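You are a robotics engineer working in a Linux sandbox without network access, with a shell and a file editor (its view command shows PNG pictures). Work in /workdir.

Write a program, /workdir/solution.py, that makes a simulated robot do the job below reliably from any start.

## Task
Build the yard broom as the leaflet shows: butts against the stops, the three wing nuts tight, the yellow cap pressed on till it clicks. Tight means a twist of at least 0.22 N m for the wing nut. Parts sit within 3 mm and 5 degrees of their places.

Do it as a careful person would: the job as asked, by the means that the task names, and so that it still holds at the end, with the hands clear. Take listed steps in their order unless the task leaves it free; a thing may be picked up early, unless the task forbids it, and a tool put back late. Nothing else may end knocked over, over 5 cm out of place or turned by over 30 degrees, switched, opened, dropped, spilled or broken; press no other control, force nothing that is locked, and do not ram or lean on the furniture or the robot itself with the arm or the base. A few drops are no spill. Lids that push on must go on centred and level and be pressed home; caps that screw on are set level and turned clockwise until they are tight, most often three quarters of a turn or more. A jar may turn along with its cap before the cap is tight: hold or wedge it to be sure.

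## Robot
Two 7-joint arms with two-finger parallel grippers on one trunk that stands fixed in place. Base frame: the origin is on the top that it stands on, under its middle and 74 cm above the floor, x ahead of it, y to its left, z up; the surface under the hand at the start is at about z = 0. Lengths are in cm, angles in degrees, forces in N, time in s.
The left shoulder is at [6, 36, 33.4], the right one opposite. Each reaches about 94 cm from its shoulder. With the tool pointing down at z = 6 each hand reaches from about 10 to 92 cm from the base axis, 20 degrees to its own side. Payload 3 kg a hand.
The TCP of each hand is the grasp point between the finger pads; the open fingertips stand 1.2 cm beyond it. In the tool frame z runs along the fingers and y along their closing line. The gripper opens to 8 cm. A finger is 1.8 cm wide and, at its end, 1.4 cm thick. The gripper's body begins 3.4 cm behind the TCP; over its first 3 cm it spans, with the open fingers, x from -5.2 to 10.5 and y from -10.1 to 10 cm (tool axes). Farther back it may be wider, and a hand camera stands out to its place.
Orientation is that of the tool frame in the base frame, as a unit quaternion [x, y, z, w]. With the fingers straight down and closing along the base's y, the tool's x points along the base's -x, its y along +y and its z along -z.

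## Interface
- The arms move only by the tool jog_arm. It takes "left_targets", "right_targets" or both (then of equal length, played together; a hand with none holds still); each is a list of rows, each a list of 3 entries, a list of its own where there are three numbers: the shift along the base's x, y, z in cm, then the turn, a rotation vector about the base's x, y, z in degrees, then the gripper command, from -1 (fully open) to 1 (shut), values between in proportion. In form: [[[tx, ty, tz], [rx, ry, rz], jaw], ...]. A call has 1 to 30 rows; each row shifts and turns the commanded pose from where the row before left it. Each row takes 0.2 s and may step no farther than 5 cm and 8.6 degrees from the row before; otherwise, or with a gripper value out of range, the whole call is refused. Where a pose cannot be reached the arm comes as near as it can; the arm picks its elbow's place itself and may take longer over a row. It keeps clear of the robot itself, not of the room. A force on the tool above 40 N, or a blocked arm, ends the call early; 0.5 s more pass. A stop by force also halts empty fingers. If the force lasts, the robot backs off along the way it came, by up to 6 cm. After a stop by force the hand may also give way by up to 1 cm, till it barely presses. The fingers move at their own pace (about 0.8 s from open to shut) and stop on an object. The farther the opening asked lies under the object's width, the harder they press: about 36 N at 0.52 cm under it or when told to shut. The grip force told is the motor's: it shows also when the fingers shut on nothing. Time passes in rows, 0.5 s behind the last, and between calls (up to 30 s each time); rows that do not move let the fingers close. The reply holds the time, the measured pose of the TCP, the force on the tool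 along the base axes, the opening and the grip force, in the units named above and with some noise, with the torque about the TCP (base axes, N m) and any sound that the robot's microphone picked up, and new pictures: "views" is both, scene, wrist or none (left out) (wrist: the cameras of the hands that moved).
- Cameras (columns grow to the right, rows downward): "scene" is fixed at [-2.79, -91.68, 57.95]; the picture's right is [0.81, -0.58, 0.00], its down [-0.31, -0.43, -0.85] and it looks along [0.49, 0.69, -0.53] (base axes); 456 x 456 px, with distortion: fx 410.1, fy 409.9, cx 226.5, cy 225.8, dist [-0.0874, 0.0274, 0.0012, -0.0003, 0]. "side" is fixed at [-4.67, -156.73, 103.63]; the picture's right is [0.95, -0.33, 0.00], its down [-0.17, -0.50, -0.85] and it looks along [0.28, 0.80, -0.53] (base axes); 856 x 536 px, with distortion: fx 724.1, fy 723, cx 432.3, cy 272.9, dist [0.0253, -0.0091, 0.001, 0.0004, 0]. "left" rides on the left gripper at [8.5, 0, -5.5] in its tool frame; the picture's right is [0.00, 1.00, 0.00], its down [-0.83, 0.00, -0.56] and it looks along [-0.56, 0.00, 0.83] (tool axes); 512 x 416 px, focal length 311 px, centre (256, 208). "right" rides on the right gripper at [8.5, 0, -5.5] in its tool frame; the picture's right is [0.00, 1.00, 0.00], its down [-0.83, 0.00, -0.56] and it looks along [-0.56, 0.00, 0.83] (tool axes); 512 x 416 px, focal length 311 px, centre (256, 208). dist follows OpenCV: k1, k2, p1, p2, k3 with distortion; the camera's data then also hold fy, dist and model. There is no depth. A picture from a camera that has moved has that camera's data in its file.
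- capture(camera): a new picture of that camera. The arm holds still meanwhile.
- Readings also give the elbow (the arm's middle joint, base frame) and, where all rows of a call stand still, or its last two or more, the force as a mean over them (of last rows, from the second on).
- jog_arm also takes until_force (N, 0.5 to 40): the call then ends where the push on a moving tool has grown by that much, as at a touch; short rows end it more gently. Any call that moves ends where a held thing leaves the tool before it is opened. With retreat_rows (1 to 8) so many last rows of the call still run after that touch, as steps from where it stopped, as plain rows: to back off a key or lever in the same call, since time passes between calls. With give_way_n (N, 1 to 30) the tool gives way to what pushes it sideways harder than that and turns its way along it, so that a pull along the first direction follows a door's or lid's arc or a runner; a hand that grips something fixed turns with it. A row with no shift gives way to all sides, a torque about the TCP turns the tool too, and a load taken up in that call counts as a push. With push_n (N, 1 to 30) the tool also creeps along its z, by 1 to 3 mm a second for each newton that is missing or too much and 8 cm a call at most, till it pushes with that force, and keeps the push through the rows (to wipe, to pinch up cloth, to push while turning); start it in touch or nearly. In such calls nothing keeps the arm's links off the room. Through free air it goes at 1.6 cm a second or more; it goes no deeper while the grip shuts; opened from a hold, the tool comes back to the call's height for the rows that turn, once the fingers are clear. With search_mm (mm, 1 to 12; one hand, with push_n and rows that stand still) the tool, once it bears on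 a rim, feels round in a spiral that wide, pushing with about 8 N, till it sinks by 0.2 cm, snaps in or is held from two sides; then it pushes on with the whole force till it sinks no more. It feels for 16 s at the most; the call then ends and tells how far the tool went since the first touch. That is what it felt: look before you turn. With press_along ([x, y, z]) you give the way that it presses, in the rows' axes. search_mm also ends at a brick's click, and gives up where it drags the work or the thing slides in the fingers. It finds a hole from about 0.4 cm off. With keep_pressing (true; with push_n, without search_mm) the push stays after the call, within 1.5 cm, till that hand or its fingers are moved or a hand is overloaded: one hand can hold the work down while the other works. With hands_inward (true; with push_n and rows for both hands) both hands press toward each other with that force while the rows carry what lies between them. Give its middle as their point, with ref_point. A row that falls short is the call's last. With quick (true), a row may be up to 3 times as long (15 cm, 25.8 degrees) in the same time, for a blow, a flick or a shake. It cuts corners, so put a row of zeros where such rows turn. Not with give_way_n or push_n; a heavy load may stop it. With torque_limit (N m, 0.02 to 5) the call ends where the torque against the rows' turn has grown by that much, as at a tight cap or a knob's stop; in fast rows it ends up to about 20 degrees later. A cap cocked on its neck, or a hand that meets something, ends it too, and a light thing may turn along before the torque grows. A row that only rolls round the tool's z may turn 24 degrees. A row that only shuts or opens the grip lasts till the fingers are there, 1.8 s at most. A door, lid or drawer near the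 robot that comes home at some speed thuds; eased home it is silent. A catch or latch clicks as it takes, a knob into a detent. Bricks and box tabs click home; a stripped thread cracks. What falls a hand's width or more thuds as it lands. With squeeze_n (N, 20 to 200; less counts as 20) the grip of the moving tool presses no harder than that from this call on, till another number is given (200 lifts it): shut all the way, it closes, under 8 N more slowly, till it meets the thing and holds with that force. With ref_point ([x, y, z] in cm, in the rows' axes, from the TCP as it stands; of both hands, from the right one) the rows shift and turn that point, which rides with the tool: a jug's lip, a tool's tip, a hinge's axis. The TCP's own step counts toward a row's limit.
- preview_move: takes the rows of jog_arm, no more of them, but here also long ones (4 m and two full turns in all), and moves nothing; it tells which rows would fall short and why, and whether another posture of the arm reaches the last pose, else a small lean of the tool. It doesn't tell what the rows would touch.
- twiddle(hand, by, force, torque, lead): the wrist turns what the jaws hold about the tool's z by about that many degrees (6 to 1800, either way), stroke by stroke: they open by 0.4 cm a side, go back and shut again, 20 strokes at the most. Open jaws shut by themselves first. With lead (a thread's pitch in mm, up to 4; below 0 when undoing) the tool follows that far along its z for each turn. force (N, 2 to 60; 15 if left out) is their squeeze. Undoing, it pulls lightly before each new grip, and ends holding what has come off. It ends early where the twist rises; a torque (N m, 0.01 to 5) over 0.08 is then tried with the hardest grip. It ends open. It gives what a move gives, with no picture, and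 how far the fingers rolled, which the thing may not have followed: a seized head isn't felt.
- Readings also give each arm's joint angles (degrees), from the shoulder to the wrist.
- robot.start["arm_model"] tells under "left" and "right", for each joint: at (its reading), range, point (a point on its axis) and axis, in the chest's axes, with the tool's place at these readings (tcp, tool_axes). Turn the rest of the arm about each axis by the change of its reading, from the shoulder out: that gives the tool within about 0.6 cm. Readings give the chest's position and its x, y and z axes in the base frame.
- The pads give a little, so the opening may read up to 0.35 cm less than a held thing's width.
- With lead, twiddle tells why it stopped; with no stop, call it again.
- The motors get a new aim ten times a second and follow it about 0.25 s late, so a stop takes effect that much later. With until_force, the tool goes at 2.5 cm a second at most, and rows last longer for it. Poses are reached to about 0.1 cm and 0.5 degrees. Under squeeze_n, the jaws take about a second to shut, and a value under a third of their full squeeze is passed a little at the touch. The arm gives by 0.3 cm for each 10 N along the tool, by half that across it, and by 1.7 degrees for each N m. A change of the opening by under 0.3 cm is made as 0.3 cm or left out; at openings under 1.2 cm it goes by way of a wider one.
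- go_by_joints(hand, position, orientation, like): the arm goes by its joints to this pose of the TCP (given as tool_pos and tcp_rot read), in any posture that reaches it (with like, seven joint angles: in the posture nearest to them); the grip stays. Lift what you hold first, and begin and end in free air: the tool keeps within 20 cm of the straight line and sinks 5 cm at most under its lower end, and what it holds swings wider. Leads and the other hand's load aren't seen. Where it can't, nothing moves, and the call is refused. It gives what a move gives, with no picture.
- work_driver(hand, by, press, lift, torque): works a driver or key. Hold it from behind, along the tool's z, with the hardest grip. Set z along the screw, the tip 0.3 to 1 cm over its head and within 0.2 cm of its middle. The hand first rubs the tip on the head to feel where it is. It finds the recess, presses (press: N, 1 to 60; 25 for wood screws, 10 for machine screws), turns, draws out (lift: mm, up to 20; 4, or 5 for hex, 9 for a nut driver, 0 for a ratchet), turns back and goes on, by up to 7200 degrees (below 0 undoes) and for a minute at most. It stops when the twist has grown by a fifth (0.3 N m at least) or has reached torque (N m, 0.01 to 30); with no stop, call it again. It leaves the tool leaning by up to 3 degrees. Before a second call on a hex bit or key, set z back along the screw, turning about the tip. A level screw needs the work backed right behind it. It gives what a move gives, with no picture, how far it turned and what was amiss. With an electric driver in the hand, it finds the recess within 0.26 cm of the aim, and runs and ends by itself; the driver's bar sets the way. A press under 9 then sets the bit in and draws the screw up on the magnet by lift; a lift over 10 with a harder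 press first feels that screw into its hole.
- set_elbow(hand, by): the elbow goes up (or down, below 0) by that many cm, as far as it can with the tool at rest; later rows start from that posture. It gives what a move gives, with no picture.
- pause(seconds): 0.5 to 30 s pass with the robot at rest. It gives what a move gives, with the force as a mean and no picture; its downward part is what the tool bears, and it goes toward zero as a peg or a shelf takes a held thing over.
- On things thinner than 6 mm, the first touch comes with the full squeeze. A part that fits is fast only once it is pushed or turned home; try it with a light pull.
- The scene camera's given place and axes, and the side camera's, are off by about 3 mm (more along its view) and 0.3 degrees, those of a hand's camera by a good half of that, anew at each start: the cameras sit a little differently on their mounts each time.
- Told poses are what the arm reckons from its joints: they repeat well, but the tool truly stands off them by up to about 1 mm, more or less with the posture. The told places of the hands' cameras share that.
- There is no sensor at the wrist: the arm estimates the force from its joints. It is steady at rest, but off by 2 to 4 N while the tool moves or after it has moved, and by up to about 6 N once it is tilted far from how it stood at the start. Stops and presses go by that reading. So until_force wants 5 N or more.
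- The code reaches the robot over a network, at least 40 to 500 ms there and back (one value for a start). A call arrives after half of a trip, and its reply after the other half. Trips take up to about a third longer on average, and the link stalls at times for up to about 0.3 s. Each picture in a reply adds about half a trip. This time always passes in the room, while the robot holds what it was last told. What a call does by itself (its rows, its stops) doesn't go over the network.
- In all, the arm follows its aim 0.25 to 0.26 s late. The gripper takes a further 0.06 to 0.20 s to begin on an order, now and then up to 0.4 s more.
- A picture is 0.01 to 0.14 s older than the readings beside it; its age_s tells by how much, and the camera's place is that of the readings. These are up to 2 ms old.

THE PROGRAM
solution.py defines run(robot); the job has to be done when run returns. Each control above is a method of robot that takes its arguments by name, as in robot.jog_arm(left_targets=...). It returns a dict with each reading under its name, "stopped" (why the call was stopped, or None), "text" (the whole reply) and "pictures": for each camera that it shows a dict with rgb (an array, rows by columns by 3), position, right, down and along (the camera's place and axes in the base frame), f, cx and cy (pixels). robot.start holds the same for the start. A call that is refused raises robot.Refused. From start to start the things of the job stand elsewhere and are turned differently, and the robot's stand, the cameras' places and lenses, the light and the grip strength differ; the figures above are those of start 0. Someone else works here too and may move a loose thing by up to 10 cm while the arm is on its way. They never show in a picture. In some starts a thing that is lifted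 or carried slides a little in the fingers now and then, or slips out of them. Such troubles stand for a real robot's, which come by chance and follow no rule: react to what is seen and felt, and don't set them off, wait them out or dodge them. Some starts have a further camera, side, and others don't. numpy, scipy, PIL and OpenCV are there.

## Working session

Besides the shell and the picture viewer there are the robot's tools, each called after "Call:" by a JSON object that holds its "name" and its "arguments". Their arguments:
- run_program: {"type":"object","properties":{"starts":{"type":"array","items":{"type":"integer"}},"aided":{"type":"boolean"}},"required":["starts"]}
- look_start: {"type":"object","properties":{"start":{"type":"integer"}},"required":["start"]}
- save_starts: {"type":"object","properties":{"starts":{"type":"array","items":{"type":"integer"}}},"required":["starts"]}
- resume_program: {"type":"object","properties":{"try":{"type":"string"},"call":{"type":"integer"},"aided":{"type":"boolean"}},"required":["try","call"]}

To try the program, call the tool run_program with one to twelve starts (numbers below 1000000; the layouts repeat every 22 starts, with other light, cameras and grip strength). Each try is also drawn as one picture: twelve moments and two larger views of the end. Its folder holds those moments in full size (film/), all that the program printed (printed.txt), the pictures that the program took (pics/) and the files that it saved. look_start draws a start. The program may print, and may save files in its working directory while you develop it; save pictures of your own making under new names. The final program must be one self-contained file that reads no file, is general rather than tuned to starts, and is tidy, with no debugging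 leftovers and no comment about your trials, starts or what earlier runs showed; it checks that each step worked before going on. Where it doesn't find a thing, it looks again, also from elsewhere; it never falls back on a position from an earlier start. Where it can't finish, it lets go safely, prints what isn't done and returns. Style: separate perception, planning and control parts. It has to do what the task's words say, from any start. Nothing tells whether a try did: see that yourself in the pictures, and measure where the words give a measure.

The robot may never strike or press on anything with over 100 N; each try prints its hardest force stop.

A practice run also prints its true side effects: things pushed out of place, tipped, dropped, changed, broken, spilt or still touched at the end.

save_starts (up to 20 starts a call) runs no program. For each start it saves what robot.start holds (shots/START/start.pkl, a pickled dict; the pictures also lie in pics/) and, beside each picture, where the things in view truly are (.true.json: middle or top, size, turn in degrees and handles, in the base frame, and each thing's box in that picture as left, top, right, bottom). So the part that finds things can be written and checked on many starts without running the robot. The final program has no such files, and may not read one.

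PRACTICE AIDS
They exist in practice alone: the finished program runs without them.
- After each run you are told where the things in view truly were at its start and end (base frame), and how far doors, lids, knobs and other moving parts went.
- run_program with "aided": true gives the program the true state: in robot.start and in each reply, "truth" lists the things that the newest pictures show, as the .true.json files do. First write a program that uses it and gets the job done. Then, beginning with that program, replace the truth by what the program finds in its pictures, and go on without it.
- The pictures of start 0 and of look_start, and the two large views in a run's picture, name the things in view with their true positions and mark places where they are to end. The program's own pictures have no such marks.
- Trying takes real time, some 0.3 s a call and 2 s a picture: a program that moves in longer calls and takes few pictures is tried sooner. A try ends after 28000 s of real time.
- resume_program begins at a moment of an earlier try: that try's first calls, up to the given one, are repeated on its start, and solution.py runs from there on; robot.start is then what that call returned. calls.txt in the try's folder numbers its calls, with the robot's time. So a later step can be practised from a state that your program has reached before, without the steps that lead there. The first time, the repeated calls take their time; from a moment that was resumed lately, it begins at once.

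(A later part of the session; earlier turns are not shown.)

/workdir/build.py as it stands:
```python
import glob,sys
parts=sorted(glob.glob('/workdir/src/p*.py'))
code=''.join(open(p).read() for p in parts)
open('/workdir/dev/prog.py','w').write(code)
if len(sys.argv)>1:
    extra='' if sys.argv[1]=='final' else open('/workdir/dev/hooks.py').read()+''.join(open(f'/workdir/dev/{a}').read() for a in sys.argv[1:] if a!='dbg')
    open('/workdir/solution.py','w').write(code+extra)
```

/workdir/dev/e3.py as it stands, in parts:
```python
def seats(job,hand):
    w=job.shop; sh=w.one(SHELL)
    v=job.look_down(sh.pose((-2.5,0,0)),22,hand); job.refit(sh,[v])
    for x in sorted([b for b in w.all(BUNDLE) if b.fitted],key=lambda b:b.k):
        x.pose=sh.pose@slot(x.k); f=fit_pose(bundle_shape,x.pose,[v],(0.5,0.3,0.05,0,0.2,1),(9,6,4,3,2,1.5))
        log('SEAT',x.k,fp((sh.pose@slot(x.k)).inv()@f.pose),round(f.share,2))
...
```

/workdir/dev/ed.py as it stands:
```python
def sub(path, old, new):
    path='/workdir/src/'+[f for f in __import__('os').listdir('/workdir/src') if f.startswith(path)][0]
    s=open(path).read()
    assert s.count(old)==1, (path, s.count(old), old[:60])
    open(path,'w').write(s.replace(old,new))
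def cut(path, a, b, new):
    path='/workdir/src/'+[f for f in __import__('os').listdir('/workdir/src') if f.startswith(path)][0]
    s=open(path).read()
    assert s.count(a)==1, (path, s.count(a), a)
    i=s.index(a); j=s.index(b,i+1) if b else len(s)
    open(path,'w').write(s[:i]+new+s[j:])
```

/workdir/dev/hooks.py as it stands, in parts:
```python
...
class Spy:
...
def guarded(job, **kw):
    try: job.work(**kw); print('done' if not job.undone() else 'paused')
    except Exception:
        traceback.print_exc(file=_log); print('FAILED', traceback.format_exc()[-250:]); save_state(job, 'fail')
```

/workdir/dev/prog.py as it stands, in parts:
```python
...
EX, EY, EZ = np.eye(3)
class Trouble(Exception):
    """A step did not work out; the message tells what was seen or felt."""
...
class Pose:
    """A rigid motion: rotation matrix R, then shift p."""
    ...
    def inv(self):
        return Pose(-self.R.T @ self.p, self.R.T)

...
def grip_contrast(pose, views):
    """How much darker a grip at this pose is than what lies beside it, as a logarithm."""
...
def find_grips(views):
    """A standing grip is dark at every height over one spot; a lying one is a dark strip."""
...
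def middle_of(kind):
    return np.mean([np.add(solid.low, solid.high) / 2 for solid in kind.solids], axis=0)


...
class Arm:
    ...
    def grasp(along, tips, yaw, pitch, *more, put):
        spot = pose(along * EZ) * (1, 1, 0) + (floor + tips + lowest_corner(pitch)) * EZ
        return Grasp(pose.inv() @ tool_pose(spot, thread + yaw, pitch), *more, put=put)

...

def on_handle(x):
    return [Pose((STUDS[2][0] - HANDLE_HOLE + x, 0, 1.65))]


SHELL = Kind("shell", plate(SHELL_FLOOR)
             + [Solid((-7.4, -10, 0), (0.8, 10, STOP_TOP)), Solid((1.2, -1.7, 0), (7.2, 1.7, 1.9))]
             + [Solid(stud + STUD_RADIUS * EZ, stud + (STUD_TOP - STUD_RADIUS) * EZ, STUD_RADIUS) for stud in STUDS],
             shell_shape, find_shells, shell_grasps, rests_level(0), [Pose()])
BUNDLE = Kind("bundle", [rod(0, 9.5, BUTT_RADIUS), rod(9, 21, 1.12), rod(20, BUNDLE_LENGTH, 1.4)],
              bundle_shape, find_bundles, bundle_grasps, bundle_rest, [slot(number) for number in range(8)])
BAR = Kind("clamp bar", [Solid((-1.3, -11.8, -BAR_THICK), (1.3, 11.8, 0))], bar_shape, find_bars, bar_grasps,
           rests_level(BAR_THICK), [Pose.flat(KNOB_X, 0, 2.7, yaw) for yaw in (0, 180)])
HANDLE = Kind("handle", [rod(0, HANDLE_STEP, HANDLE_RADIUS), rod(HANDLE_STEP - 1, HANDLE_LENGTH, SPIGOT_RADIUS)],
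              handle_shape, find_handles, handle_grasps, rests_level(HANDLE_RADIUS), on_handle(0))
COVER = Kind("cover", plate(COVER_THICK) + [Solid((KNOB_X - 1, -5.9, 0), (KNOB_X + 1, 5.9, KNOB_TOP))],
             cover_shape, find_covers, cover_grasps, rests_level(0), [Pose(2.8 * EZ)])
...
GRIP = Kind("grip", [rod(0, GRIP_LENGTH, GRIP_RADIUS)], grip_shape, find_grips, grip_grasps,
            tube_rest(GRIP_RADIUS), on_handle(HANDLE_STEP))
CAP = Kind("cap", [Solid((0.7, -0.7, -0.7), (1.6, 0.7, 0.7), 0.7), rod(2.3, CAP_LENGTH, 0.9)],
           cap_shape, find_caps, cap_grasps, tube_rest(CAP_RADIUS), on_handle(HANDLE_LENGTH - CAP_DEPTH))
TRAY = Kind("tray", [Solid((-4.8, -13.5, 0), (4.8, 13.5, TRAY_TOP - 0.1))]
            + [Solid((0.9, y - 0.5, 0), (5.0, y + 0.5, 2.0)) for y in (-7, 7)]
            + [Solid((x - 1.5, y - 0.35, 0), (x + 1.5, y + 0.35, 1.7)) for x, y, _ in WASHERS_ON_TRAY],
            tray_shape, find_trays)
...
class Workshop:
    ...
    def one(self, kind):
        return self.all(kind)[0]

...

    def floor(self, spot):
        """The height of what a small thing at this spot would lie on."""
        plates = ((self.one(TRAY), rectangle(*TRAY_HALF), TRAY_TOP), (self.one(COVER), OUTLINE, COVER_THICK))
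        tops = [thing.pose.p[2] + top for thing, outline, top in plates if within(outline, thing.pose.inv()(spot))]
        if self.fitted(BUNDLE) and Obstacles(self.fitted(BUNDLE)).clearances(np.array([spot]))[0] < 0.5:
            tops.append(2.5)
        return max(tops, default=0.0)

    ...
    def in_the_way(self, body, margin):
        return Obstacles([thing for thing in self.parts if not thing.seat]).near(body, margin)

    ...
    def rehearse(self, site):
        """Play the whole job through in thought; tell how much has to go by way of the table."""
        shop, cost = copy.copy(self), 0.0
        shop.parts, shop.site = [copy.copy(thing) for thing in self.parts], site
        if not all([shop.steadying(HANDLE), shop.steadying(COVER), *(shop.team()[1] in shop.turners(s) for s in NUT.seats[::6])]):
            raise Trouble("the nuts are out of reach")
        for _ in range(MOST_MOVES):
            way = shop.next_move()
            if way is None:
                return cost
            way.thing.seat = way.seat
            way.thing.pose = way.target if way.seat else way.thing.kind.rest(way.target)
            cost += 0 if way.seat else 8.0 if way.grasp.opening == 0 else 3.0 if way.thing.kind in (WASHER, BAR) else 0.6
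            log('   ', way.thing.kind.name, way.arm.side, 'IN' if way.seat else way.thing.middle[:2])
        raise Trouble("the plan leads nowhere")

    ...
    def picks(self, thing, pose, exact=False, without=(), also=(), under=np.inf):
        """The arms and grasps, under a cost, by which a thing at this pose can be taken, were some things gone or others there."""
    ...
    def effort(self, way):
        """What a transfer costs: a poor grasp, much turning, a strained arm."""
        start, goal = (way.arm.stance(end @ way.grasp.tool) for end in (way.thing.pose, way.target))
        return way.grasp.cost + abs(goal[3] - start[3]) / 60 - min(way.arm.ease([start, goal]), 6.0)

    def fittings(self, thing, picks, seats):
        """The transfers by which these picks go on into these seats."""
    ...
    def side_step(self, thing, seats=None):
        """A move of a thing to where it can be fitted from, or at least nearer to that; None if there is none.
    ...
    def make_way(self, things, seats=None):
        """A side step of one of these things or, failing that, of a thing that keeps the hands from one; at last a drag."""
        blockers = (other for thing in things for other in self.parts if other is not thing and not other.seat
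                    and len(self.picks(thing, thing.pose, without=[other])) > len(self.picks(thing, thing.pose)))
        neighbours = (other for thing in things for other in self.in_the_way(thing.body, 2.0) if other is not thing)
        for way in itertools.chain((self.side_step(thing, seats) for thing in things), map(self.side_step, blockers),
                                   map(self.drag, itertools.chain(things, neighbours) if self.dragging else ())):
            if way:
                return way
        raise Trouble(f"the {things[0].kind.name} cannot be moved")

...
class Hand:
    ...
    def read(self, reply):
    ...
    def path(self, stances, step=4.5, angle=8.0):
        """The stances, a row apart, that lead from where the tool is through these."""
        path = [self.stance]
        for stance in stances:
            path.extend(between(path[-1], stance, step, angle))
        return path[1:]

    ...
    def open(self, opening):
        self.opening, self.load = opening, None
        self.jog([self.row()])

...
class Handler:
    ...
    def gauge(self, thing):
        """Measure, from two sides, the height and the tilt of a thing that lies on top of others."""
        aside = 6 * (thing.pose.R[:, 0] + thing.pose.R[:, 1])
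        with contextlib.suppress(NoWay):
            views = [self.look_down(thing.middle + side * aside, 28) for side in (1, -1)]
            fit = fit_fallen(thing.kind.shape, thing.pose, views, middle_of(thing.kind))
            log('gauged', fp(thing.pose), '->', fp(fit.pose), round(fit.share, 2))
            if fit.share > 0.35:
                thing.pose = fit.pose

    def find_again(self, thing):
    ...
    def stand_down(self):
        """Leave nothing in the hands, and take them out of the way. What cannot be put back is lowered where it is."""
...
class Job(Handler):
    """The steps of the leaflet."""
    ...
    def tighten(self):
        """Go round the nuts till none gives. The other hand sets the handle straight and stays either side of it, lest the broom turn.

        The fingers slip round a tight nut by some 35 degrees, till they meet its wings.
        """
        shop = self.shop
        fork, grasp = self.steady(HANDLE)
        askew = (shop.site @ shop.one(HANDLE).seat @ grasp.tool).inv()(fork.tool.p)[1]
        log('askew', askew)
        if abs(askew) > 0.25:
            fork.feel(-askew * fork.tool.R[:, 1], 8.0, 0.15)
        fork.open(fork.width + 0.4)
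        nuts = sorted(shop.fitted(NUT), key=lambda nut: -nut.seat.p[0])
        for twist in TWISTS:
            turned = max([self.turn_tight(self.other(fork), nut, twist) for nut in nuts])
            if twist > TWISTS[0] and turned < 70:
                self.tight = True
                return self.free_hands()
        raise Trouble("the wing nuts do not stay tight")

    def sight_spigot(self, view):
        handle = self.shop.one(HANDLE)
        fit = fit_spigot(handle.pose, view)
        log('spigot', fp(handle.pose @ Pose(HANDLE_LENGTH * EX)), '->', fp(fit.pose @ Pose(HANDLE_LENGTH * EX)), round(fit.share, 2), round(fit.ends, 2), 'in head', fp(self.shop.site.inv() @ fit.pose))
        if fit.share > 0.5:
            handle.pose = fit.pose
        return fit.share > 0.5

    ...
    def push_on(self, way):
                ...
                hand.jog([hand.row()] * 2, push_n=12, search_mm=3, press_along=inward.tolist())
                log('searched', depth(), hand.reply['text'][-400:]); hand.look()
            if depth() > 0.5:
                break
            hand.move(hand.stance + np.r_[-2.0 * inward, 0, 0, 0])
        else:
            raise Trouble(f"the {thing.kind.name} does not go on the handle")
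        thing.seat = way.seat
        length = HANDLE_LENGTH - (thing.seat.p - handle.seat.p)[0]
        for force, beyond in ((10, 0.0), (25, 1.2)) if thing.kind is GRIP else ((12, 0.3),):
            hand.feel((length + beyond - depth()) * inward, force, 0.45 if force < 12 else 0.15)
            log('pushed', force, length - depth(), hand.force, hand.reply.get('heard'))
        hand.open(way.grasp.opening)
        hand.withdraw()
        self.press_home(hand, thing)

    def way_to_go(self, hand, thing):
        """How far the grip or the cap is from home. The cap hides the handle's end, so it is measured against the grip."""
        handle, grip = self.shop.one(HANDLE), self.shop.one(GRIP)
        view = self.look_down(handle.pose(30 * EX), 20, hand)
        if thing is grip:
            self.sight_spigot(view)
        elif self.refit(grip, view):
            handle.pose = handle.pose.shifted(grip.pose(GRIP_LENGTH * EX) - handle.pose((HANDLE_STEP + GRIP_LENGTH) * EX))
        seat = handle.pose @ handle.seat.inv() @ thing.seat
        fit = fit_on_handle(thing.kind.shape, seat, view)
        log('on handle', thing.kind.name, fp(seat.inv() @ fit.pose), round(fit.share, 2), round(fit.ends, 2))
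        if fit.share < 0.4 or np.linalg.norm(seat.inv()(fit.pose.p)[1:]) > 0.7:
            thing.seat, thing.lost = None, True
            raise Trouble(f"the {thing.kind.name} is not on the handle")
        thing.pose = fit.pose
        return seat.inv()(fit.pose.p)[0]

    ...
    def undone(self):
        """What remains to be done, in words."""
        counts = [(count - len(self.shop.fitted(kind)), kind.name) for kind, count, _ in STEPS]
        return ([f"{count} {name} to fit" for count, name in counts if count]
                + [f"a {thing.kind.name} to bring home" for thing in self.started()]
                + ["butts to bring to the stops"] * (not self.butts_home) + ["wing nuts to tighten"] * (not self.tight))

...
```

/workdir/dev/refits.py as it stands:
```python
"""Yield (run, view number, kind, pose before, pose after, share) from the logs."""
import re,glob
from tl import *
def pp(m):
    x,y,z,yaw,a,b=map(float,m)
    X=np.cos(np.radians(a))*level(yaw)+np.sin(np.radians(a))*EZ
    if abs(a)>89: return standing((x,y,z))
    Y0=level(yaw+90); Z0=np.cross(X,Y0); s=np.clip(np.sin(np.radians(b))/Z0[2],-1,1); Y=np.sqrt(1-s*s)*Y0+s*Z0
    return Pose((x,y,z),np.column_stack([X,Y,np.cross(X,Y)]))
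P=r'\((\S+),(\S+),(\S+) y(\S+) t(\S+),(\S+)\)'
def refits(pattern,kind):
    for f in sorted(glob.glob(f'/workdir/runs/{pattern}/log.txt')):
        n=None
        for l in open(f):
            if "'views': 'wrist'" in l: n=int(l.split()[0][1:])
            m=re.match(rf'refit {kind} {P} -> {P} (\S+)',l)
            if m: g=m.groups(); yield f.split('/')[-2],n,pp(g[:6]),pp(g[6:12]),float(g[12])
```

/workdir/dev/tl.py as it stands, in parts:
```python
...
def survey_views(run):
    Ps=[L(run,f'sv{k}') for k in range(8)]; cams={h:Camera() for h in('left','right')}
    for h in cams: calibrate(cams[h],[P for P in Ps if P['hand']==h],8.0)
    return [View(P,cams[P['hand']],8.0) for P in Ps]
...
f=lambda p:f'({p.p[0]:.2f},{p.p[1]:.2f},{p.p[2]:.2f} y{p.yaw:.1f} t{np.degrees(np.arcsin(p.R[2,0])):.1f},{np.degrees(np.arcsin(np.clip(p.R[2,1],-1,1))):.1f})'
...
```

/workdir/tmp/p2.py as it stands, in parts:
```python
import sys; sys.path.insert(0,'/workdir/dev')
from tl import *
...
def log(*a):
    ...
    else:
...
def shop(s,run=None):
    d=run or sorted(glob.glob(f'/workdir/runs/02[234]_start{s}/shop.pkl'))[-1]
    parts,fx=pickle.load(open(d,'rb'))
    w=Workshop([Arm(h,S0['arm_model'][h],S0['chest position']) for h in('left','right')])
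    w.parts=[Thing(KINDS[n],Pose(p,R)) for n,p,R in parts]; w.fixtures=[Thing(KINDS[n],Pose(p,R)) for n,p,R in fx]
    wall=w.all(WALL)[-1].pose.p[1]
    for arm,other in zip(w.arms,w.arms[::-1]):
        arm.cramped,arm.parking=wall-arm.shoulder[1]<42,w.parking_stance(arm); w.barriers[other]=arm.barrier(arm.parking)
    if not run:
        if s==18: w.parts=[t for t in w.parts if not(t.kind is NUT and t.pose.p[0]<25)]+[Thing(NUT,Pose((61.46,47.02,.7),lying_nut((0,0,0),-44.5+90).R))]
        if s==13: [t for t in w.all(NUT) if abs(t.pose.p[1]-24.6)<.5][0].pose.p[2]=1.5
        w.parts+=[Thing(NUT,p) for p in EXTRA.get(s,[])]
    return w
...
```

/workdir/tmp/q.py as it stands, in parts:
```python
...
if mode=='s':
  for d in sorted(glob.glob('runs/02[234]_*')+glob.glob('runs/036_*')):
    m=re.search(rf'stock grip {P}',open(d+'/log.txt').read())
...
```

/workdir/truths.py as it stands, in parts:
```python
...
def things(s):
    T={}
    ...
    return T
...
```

```bash
cd /workdir && cat > tmp/edit4.py <<'EOF'
import sys; sys.path.insert(0,'/workdir/dev')
from ed import *
sub('p40','''    def floor(self, spot):''','''    def correct(self, thing, pose):
        """A part of the broom has been seen at this pose; from now on it moves with the broom from there."""
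        thing.pose, thing.seat = pose, self.site.inv() @ pose

    def floor(self, spot):''')
sub('p40','''def on_handle(x):
''','''def along_handle(kind):
    """How far from the handle's thick end the mouth of the grip or the cap sits when it is home."""
    return kind.seats[0].p[0] - HANDLE.seats[0].p[0]


def on_handle(x):
''')
sub('p70','''shop.site @ shop.one(HANDLE).seat @ grasp.tool''','''shop.site @ HANDLE.seats[0] @ grasp.tool''')
sub('p70','''            handle.pose = fit.pose
        return fit.share > 0.5''','''            self.shop.correct(handle, fit.pose)
        return fit.share > 0.5''')
sub('p70','''HANDLE_LENGTH - (thing.seat.p - handle.seat.p)[0]''','''HANDLE_LENGTH - along_handle(thing.kind)''')
sub('p70','''        seat = handle.pose @ handle.seat.inv() @ thing.seat
''','''        seat = handle.pose @ Pose(along_handle(thing.kind) * EX)
''')
sub('p70','''        thing.pose = fit.pose
        return seat.inv()''','''        self.shop.correct(thing, fit.pose)
        return seat.inv()''')
EOF
python3 tmp/edit4.py && python3 build.py
sed -i 's/arm.cramped,arm.parking=wall-arm.shoulder\[1\]<42,w.parking_stance(arm);/arm.wall=wall; arm.parking=w.parking_stance(arm);/' tmp/p2.py
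cat > dev/full.py <<'EOF'
_run = run
def run(robot):
    job = Job(Spy(robot))
    guarded(job)
    try: job.stand_down()
    except Exception: traceback.print_exc(file=_log); print('STAND DOWN FAILED')
    if job.undone(): print(job.undone())
    log('END', job.undone(), 'cpu', round(time.process_time()))
EOF
cat > tmp/s2.py <<'EOF'
import sys; sys.path.insert(0,'/workdir/dev')
from refits import *
ds=sorted(glob.glob('runs/02[234]_*')+glob.glob('runs/036_*'))[int(sys.argv[1])::2]
for d in ds:
    txt=open(d+'/log.txt').read(); vs=survey_views(d[5:]); out=[]; t=time.time()
    for k in (SHELL,BUNDLE,BAR,HANDLE,COVER,GRIP,CAP,TRAY):
        old=[pp(m)(middle_of(k)) for m in re.findall(rf'stock {k.name} {P}',txt)]
        new=[p(middle_of(k)) for p in k.find(vs)]
        if k is BUNDLE: new=new[:8]
        else: new=new[:1]
        e=[min([np.linalg.norm(n-o) for n in new],default=99) for o in old]
        if len(new)!=len(old) or max(e,default=0)>0.25: out.append(f'{k.name} {len(old)}/{len(new)} {max(e,default=0):.2f}')
    print(d[5:],out,round(time.time()-t),flush=True)
EOF
(python3 tmp/s2.py 0 > tmp/s2a.txt 2>&1 & python3 tmp/s2.py 1 > tmp/s2b.txt 2>&1; wait); cat tmp/s2a.txt tmp/s2b.txt | sort | tr '\n' ';'
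```

```text
                                        ~~~~^^^^^^^^^^^^^^^^^^^^^^^^^^^^^^^^^^^^^^^^;                                      ~~~~~~~~~~~~^^^^^^^;        ~^^^^^^^^^^^^^^;    Ps=[L(run,f'sv{k}') for k in range(8)]; cams={h:Camera() for h in('left','right')};    def L(run,name): return pickle.load(open(f'/workdir/runs/{run}/{name}.pkl','rb'));    txt=open(d+'/log.txt').read(); vs=survey_views(d[5:]); out=[]; t=time.time();  File "/workdir/dev/tl.py", line 22, in survey_views;  File "/workdir/dev/vis.py", line 3, in L;  File "/workdir/tmp/s2.py", line 5, in <module>;022_start10 [] 5;023_start0 [] 6;023_start11 [] 5;023_start3 [] 5;023_start5 [] 5;023_start8 [] 5;024_start12 ['shell 0/1 0.00', 'bundle 0/8 0.00', 'clamp bar 0/1 0.00', 'handle 0/1 0.00', 'cover 0/1 0.00', 'grip 0/1 0.00', 'cap 0/1 0.00', 'tray 0/1 0.00'] 5;024_start14 [] 6;024_start16 [] 5;024_start18 [] 5;024_start20 [] 5;036_start22 [] 5;036_start24 [] 6;036_start26 [] 5;036_start28 ['grip 1/0 99.00'] 6;036_start30 [] 5;036_start32 [] 6;FileNotFoundError: [Errno 2] No such file or directory: '/workdir/runs/022_start1/sv3.pkl';Traceback (most recent call last):;
```

```bash
cd /workdir && sed -i "s/^for d in ds:/for d in [d for d in ds if glob.glob(d+'\/sv7.pkl')]:/" tmp/s2.py && python3 tmp/s2.py 1 2>&1 | tr '\n' ';'; grep -h "stock grip\|found grip\|refit grip" runs/036_start28/log.txt | head -5; cat > tmp/g.py <<'EOF'
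import sys; sys.path.insert(0,'/workdir/dev')
from refits import *
G=prog.good; seen=[]
prog.good=lambda fits,s:(seen.__setitem__(slice(None),fits),G(fits,s))[1]
vs=survey_views('036_start28'); find_grips(vs)
for ft in sorted(seen,key=lambda x:-x.share)[:4]: print(f(ft.pose),round(ft.share,2),round(ft.ends,2),round(grip_contrast(ft.pose,vs),2))
EOF
python3 tmp/g.py
```

```text
022_start10 [] 6;023_start0 [] 6;023_start11 [] 6;023_start3 [] 5;023_start5 [] 5;023_start8 [] 5;024_start12 ['shell 0/1 0.00', 'bundle 0/8 0.00', 'clamp bar 0/1 0.00', 'handle 0/1 0.00', 'cover 0/1 0.00', 'grip 0/1 0.00', 'cap 0/1 0.00', 'tray 0/1 0.00'] 6;024_start14 [] 6;024_start16 [] 6;024_start18 [] 6;024_start20 [] 5;036_start22 [] 6;036_start24 [] 6;036_start26 [] 6;036_start28 ['grip 1/0 99.00'] 6;036_start30 [] 6;036_start32 [] 6;stock grip (27.76,-18.27,-0.00 y0.0 t90.0,0.0)
refit grip (27.76,-18.27,-0.00 y0.0 t90.0,0.0) -> (27.65,-18.03,0.00 y-0.0 t90.0,0.0) 0.86 72
refit grip (37.99,25.86,1.47 y-44.6 t0.0,0.0) -> (38.31,26.20,1.47 y-45.0 t0.0,0.0) 0.82 72
(27.76,-18.26,-0.00 y0.0 t90.0,0.0) 0.58 0.3 1.17
(27.76,-18.26,-0.00 y0.0 t90.0,0.0) 0.58 0.3 1.17
(45.13,-74.02,1.47 y89.8 t0.0,0.0) 0.56 0.48 0.51
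(45.11,-74.01,1.47 y89.7 t0.0,0.0) 0.55 0.48 0.5
```

```bash
cd /workdir && python3 tmp/s2.py 0 2>&1 | tr '\n' ';'; (python3 tmp/p2.py 0 1 2 3 4 5 6 7 8 9 10 > tmp/pa.txt 2>&1 & python3 tmp/p2.py 11 12 13 14 15 16 17 18 19 20 21 > tmp/pb.txt 2>&1 &) ; sleep 420; grep -h "^start\|->\|FAIL\|Error" tmp/pa.txt tmp/pb.txt | paste - - | cut -c1-100
```

```text
022_start7 [] 6;023_start1 [] 6;023_start2 [] 6;023_start4 [] 6;023_start6 ['grip 1/1 0.50'] 6;023_start9 [] 6;024_start13 [] 6;024_start15 ['shell 0/1 0.00', 'bundle 0/8 0.00', 'clamp bar 0/1 0.00', 'handle 0/1 0.00', 'cover 0/1 0.00', 'grip 0/1 0.00', 'cap 0/1 0.00', 'tray 0/1 0.00'] 6;024_start17 [] 6;024_start19 [] 6;024_start21 [] 5;036_start23 [] 5;036_start25 [] 5;036_start27 [] 6;036_start29 [] 5;036_start31 [] 5;036_start33 [] 5;start 0 tray (54,4,3)	  -> (34,-2,-82) 30
start 1 tray (51,45,-2)	  -> (40,26,94) 37
start 2 tray (53,29,2)	  -> (41,8,94) 27
start 3 tray (50,38,8)	  -> (37,16,90) 42
start 4 tray (52,35,-1)	  -> (40,16,90) 26
start 5 tray (54,23,0)	  -> (34,10,82) 32
start 6 tray (54,8,-12)	  -> (34,0,-54) 31
start 7 tray (52,14,-3)	  -> (33,-2,-62) 34
start 8 tray (54,35,1)	  -> (40,18,90) 29
start 9 tray (53,34,4)	  -> (39,16,94) 19
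start 10 tray (45,14,1)	  -> (40,-16,134) 66
start 11 tray (49,7,3)	  -> (31,-2,-62) 34
start 12 tray (53,5,-0)	  -> (34,8,50) 45
start 13 tray (55,37,9)	  -> (42,16,90) 36
start 14 tray (53,35,-0)	  -> (37,18,78) 32
start 15 tray (56,15,-3)	  -> (39,4,-50) 24
start 16 tray (53,45,0)	  -> (41,26,86) 38
start 17 tray (56,37,8)	
```

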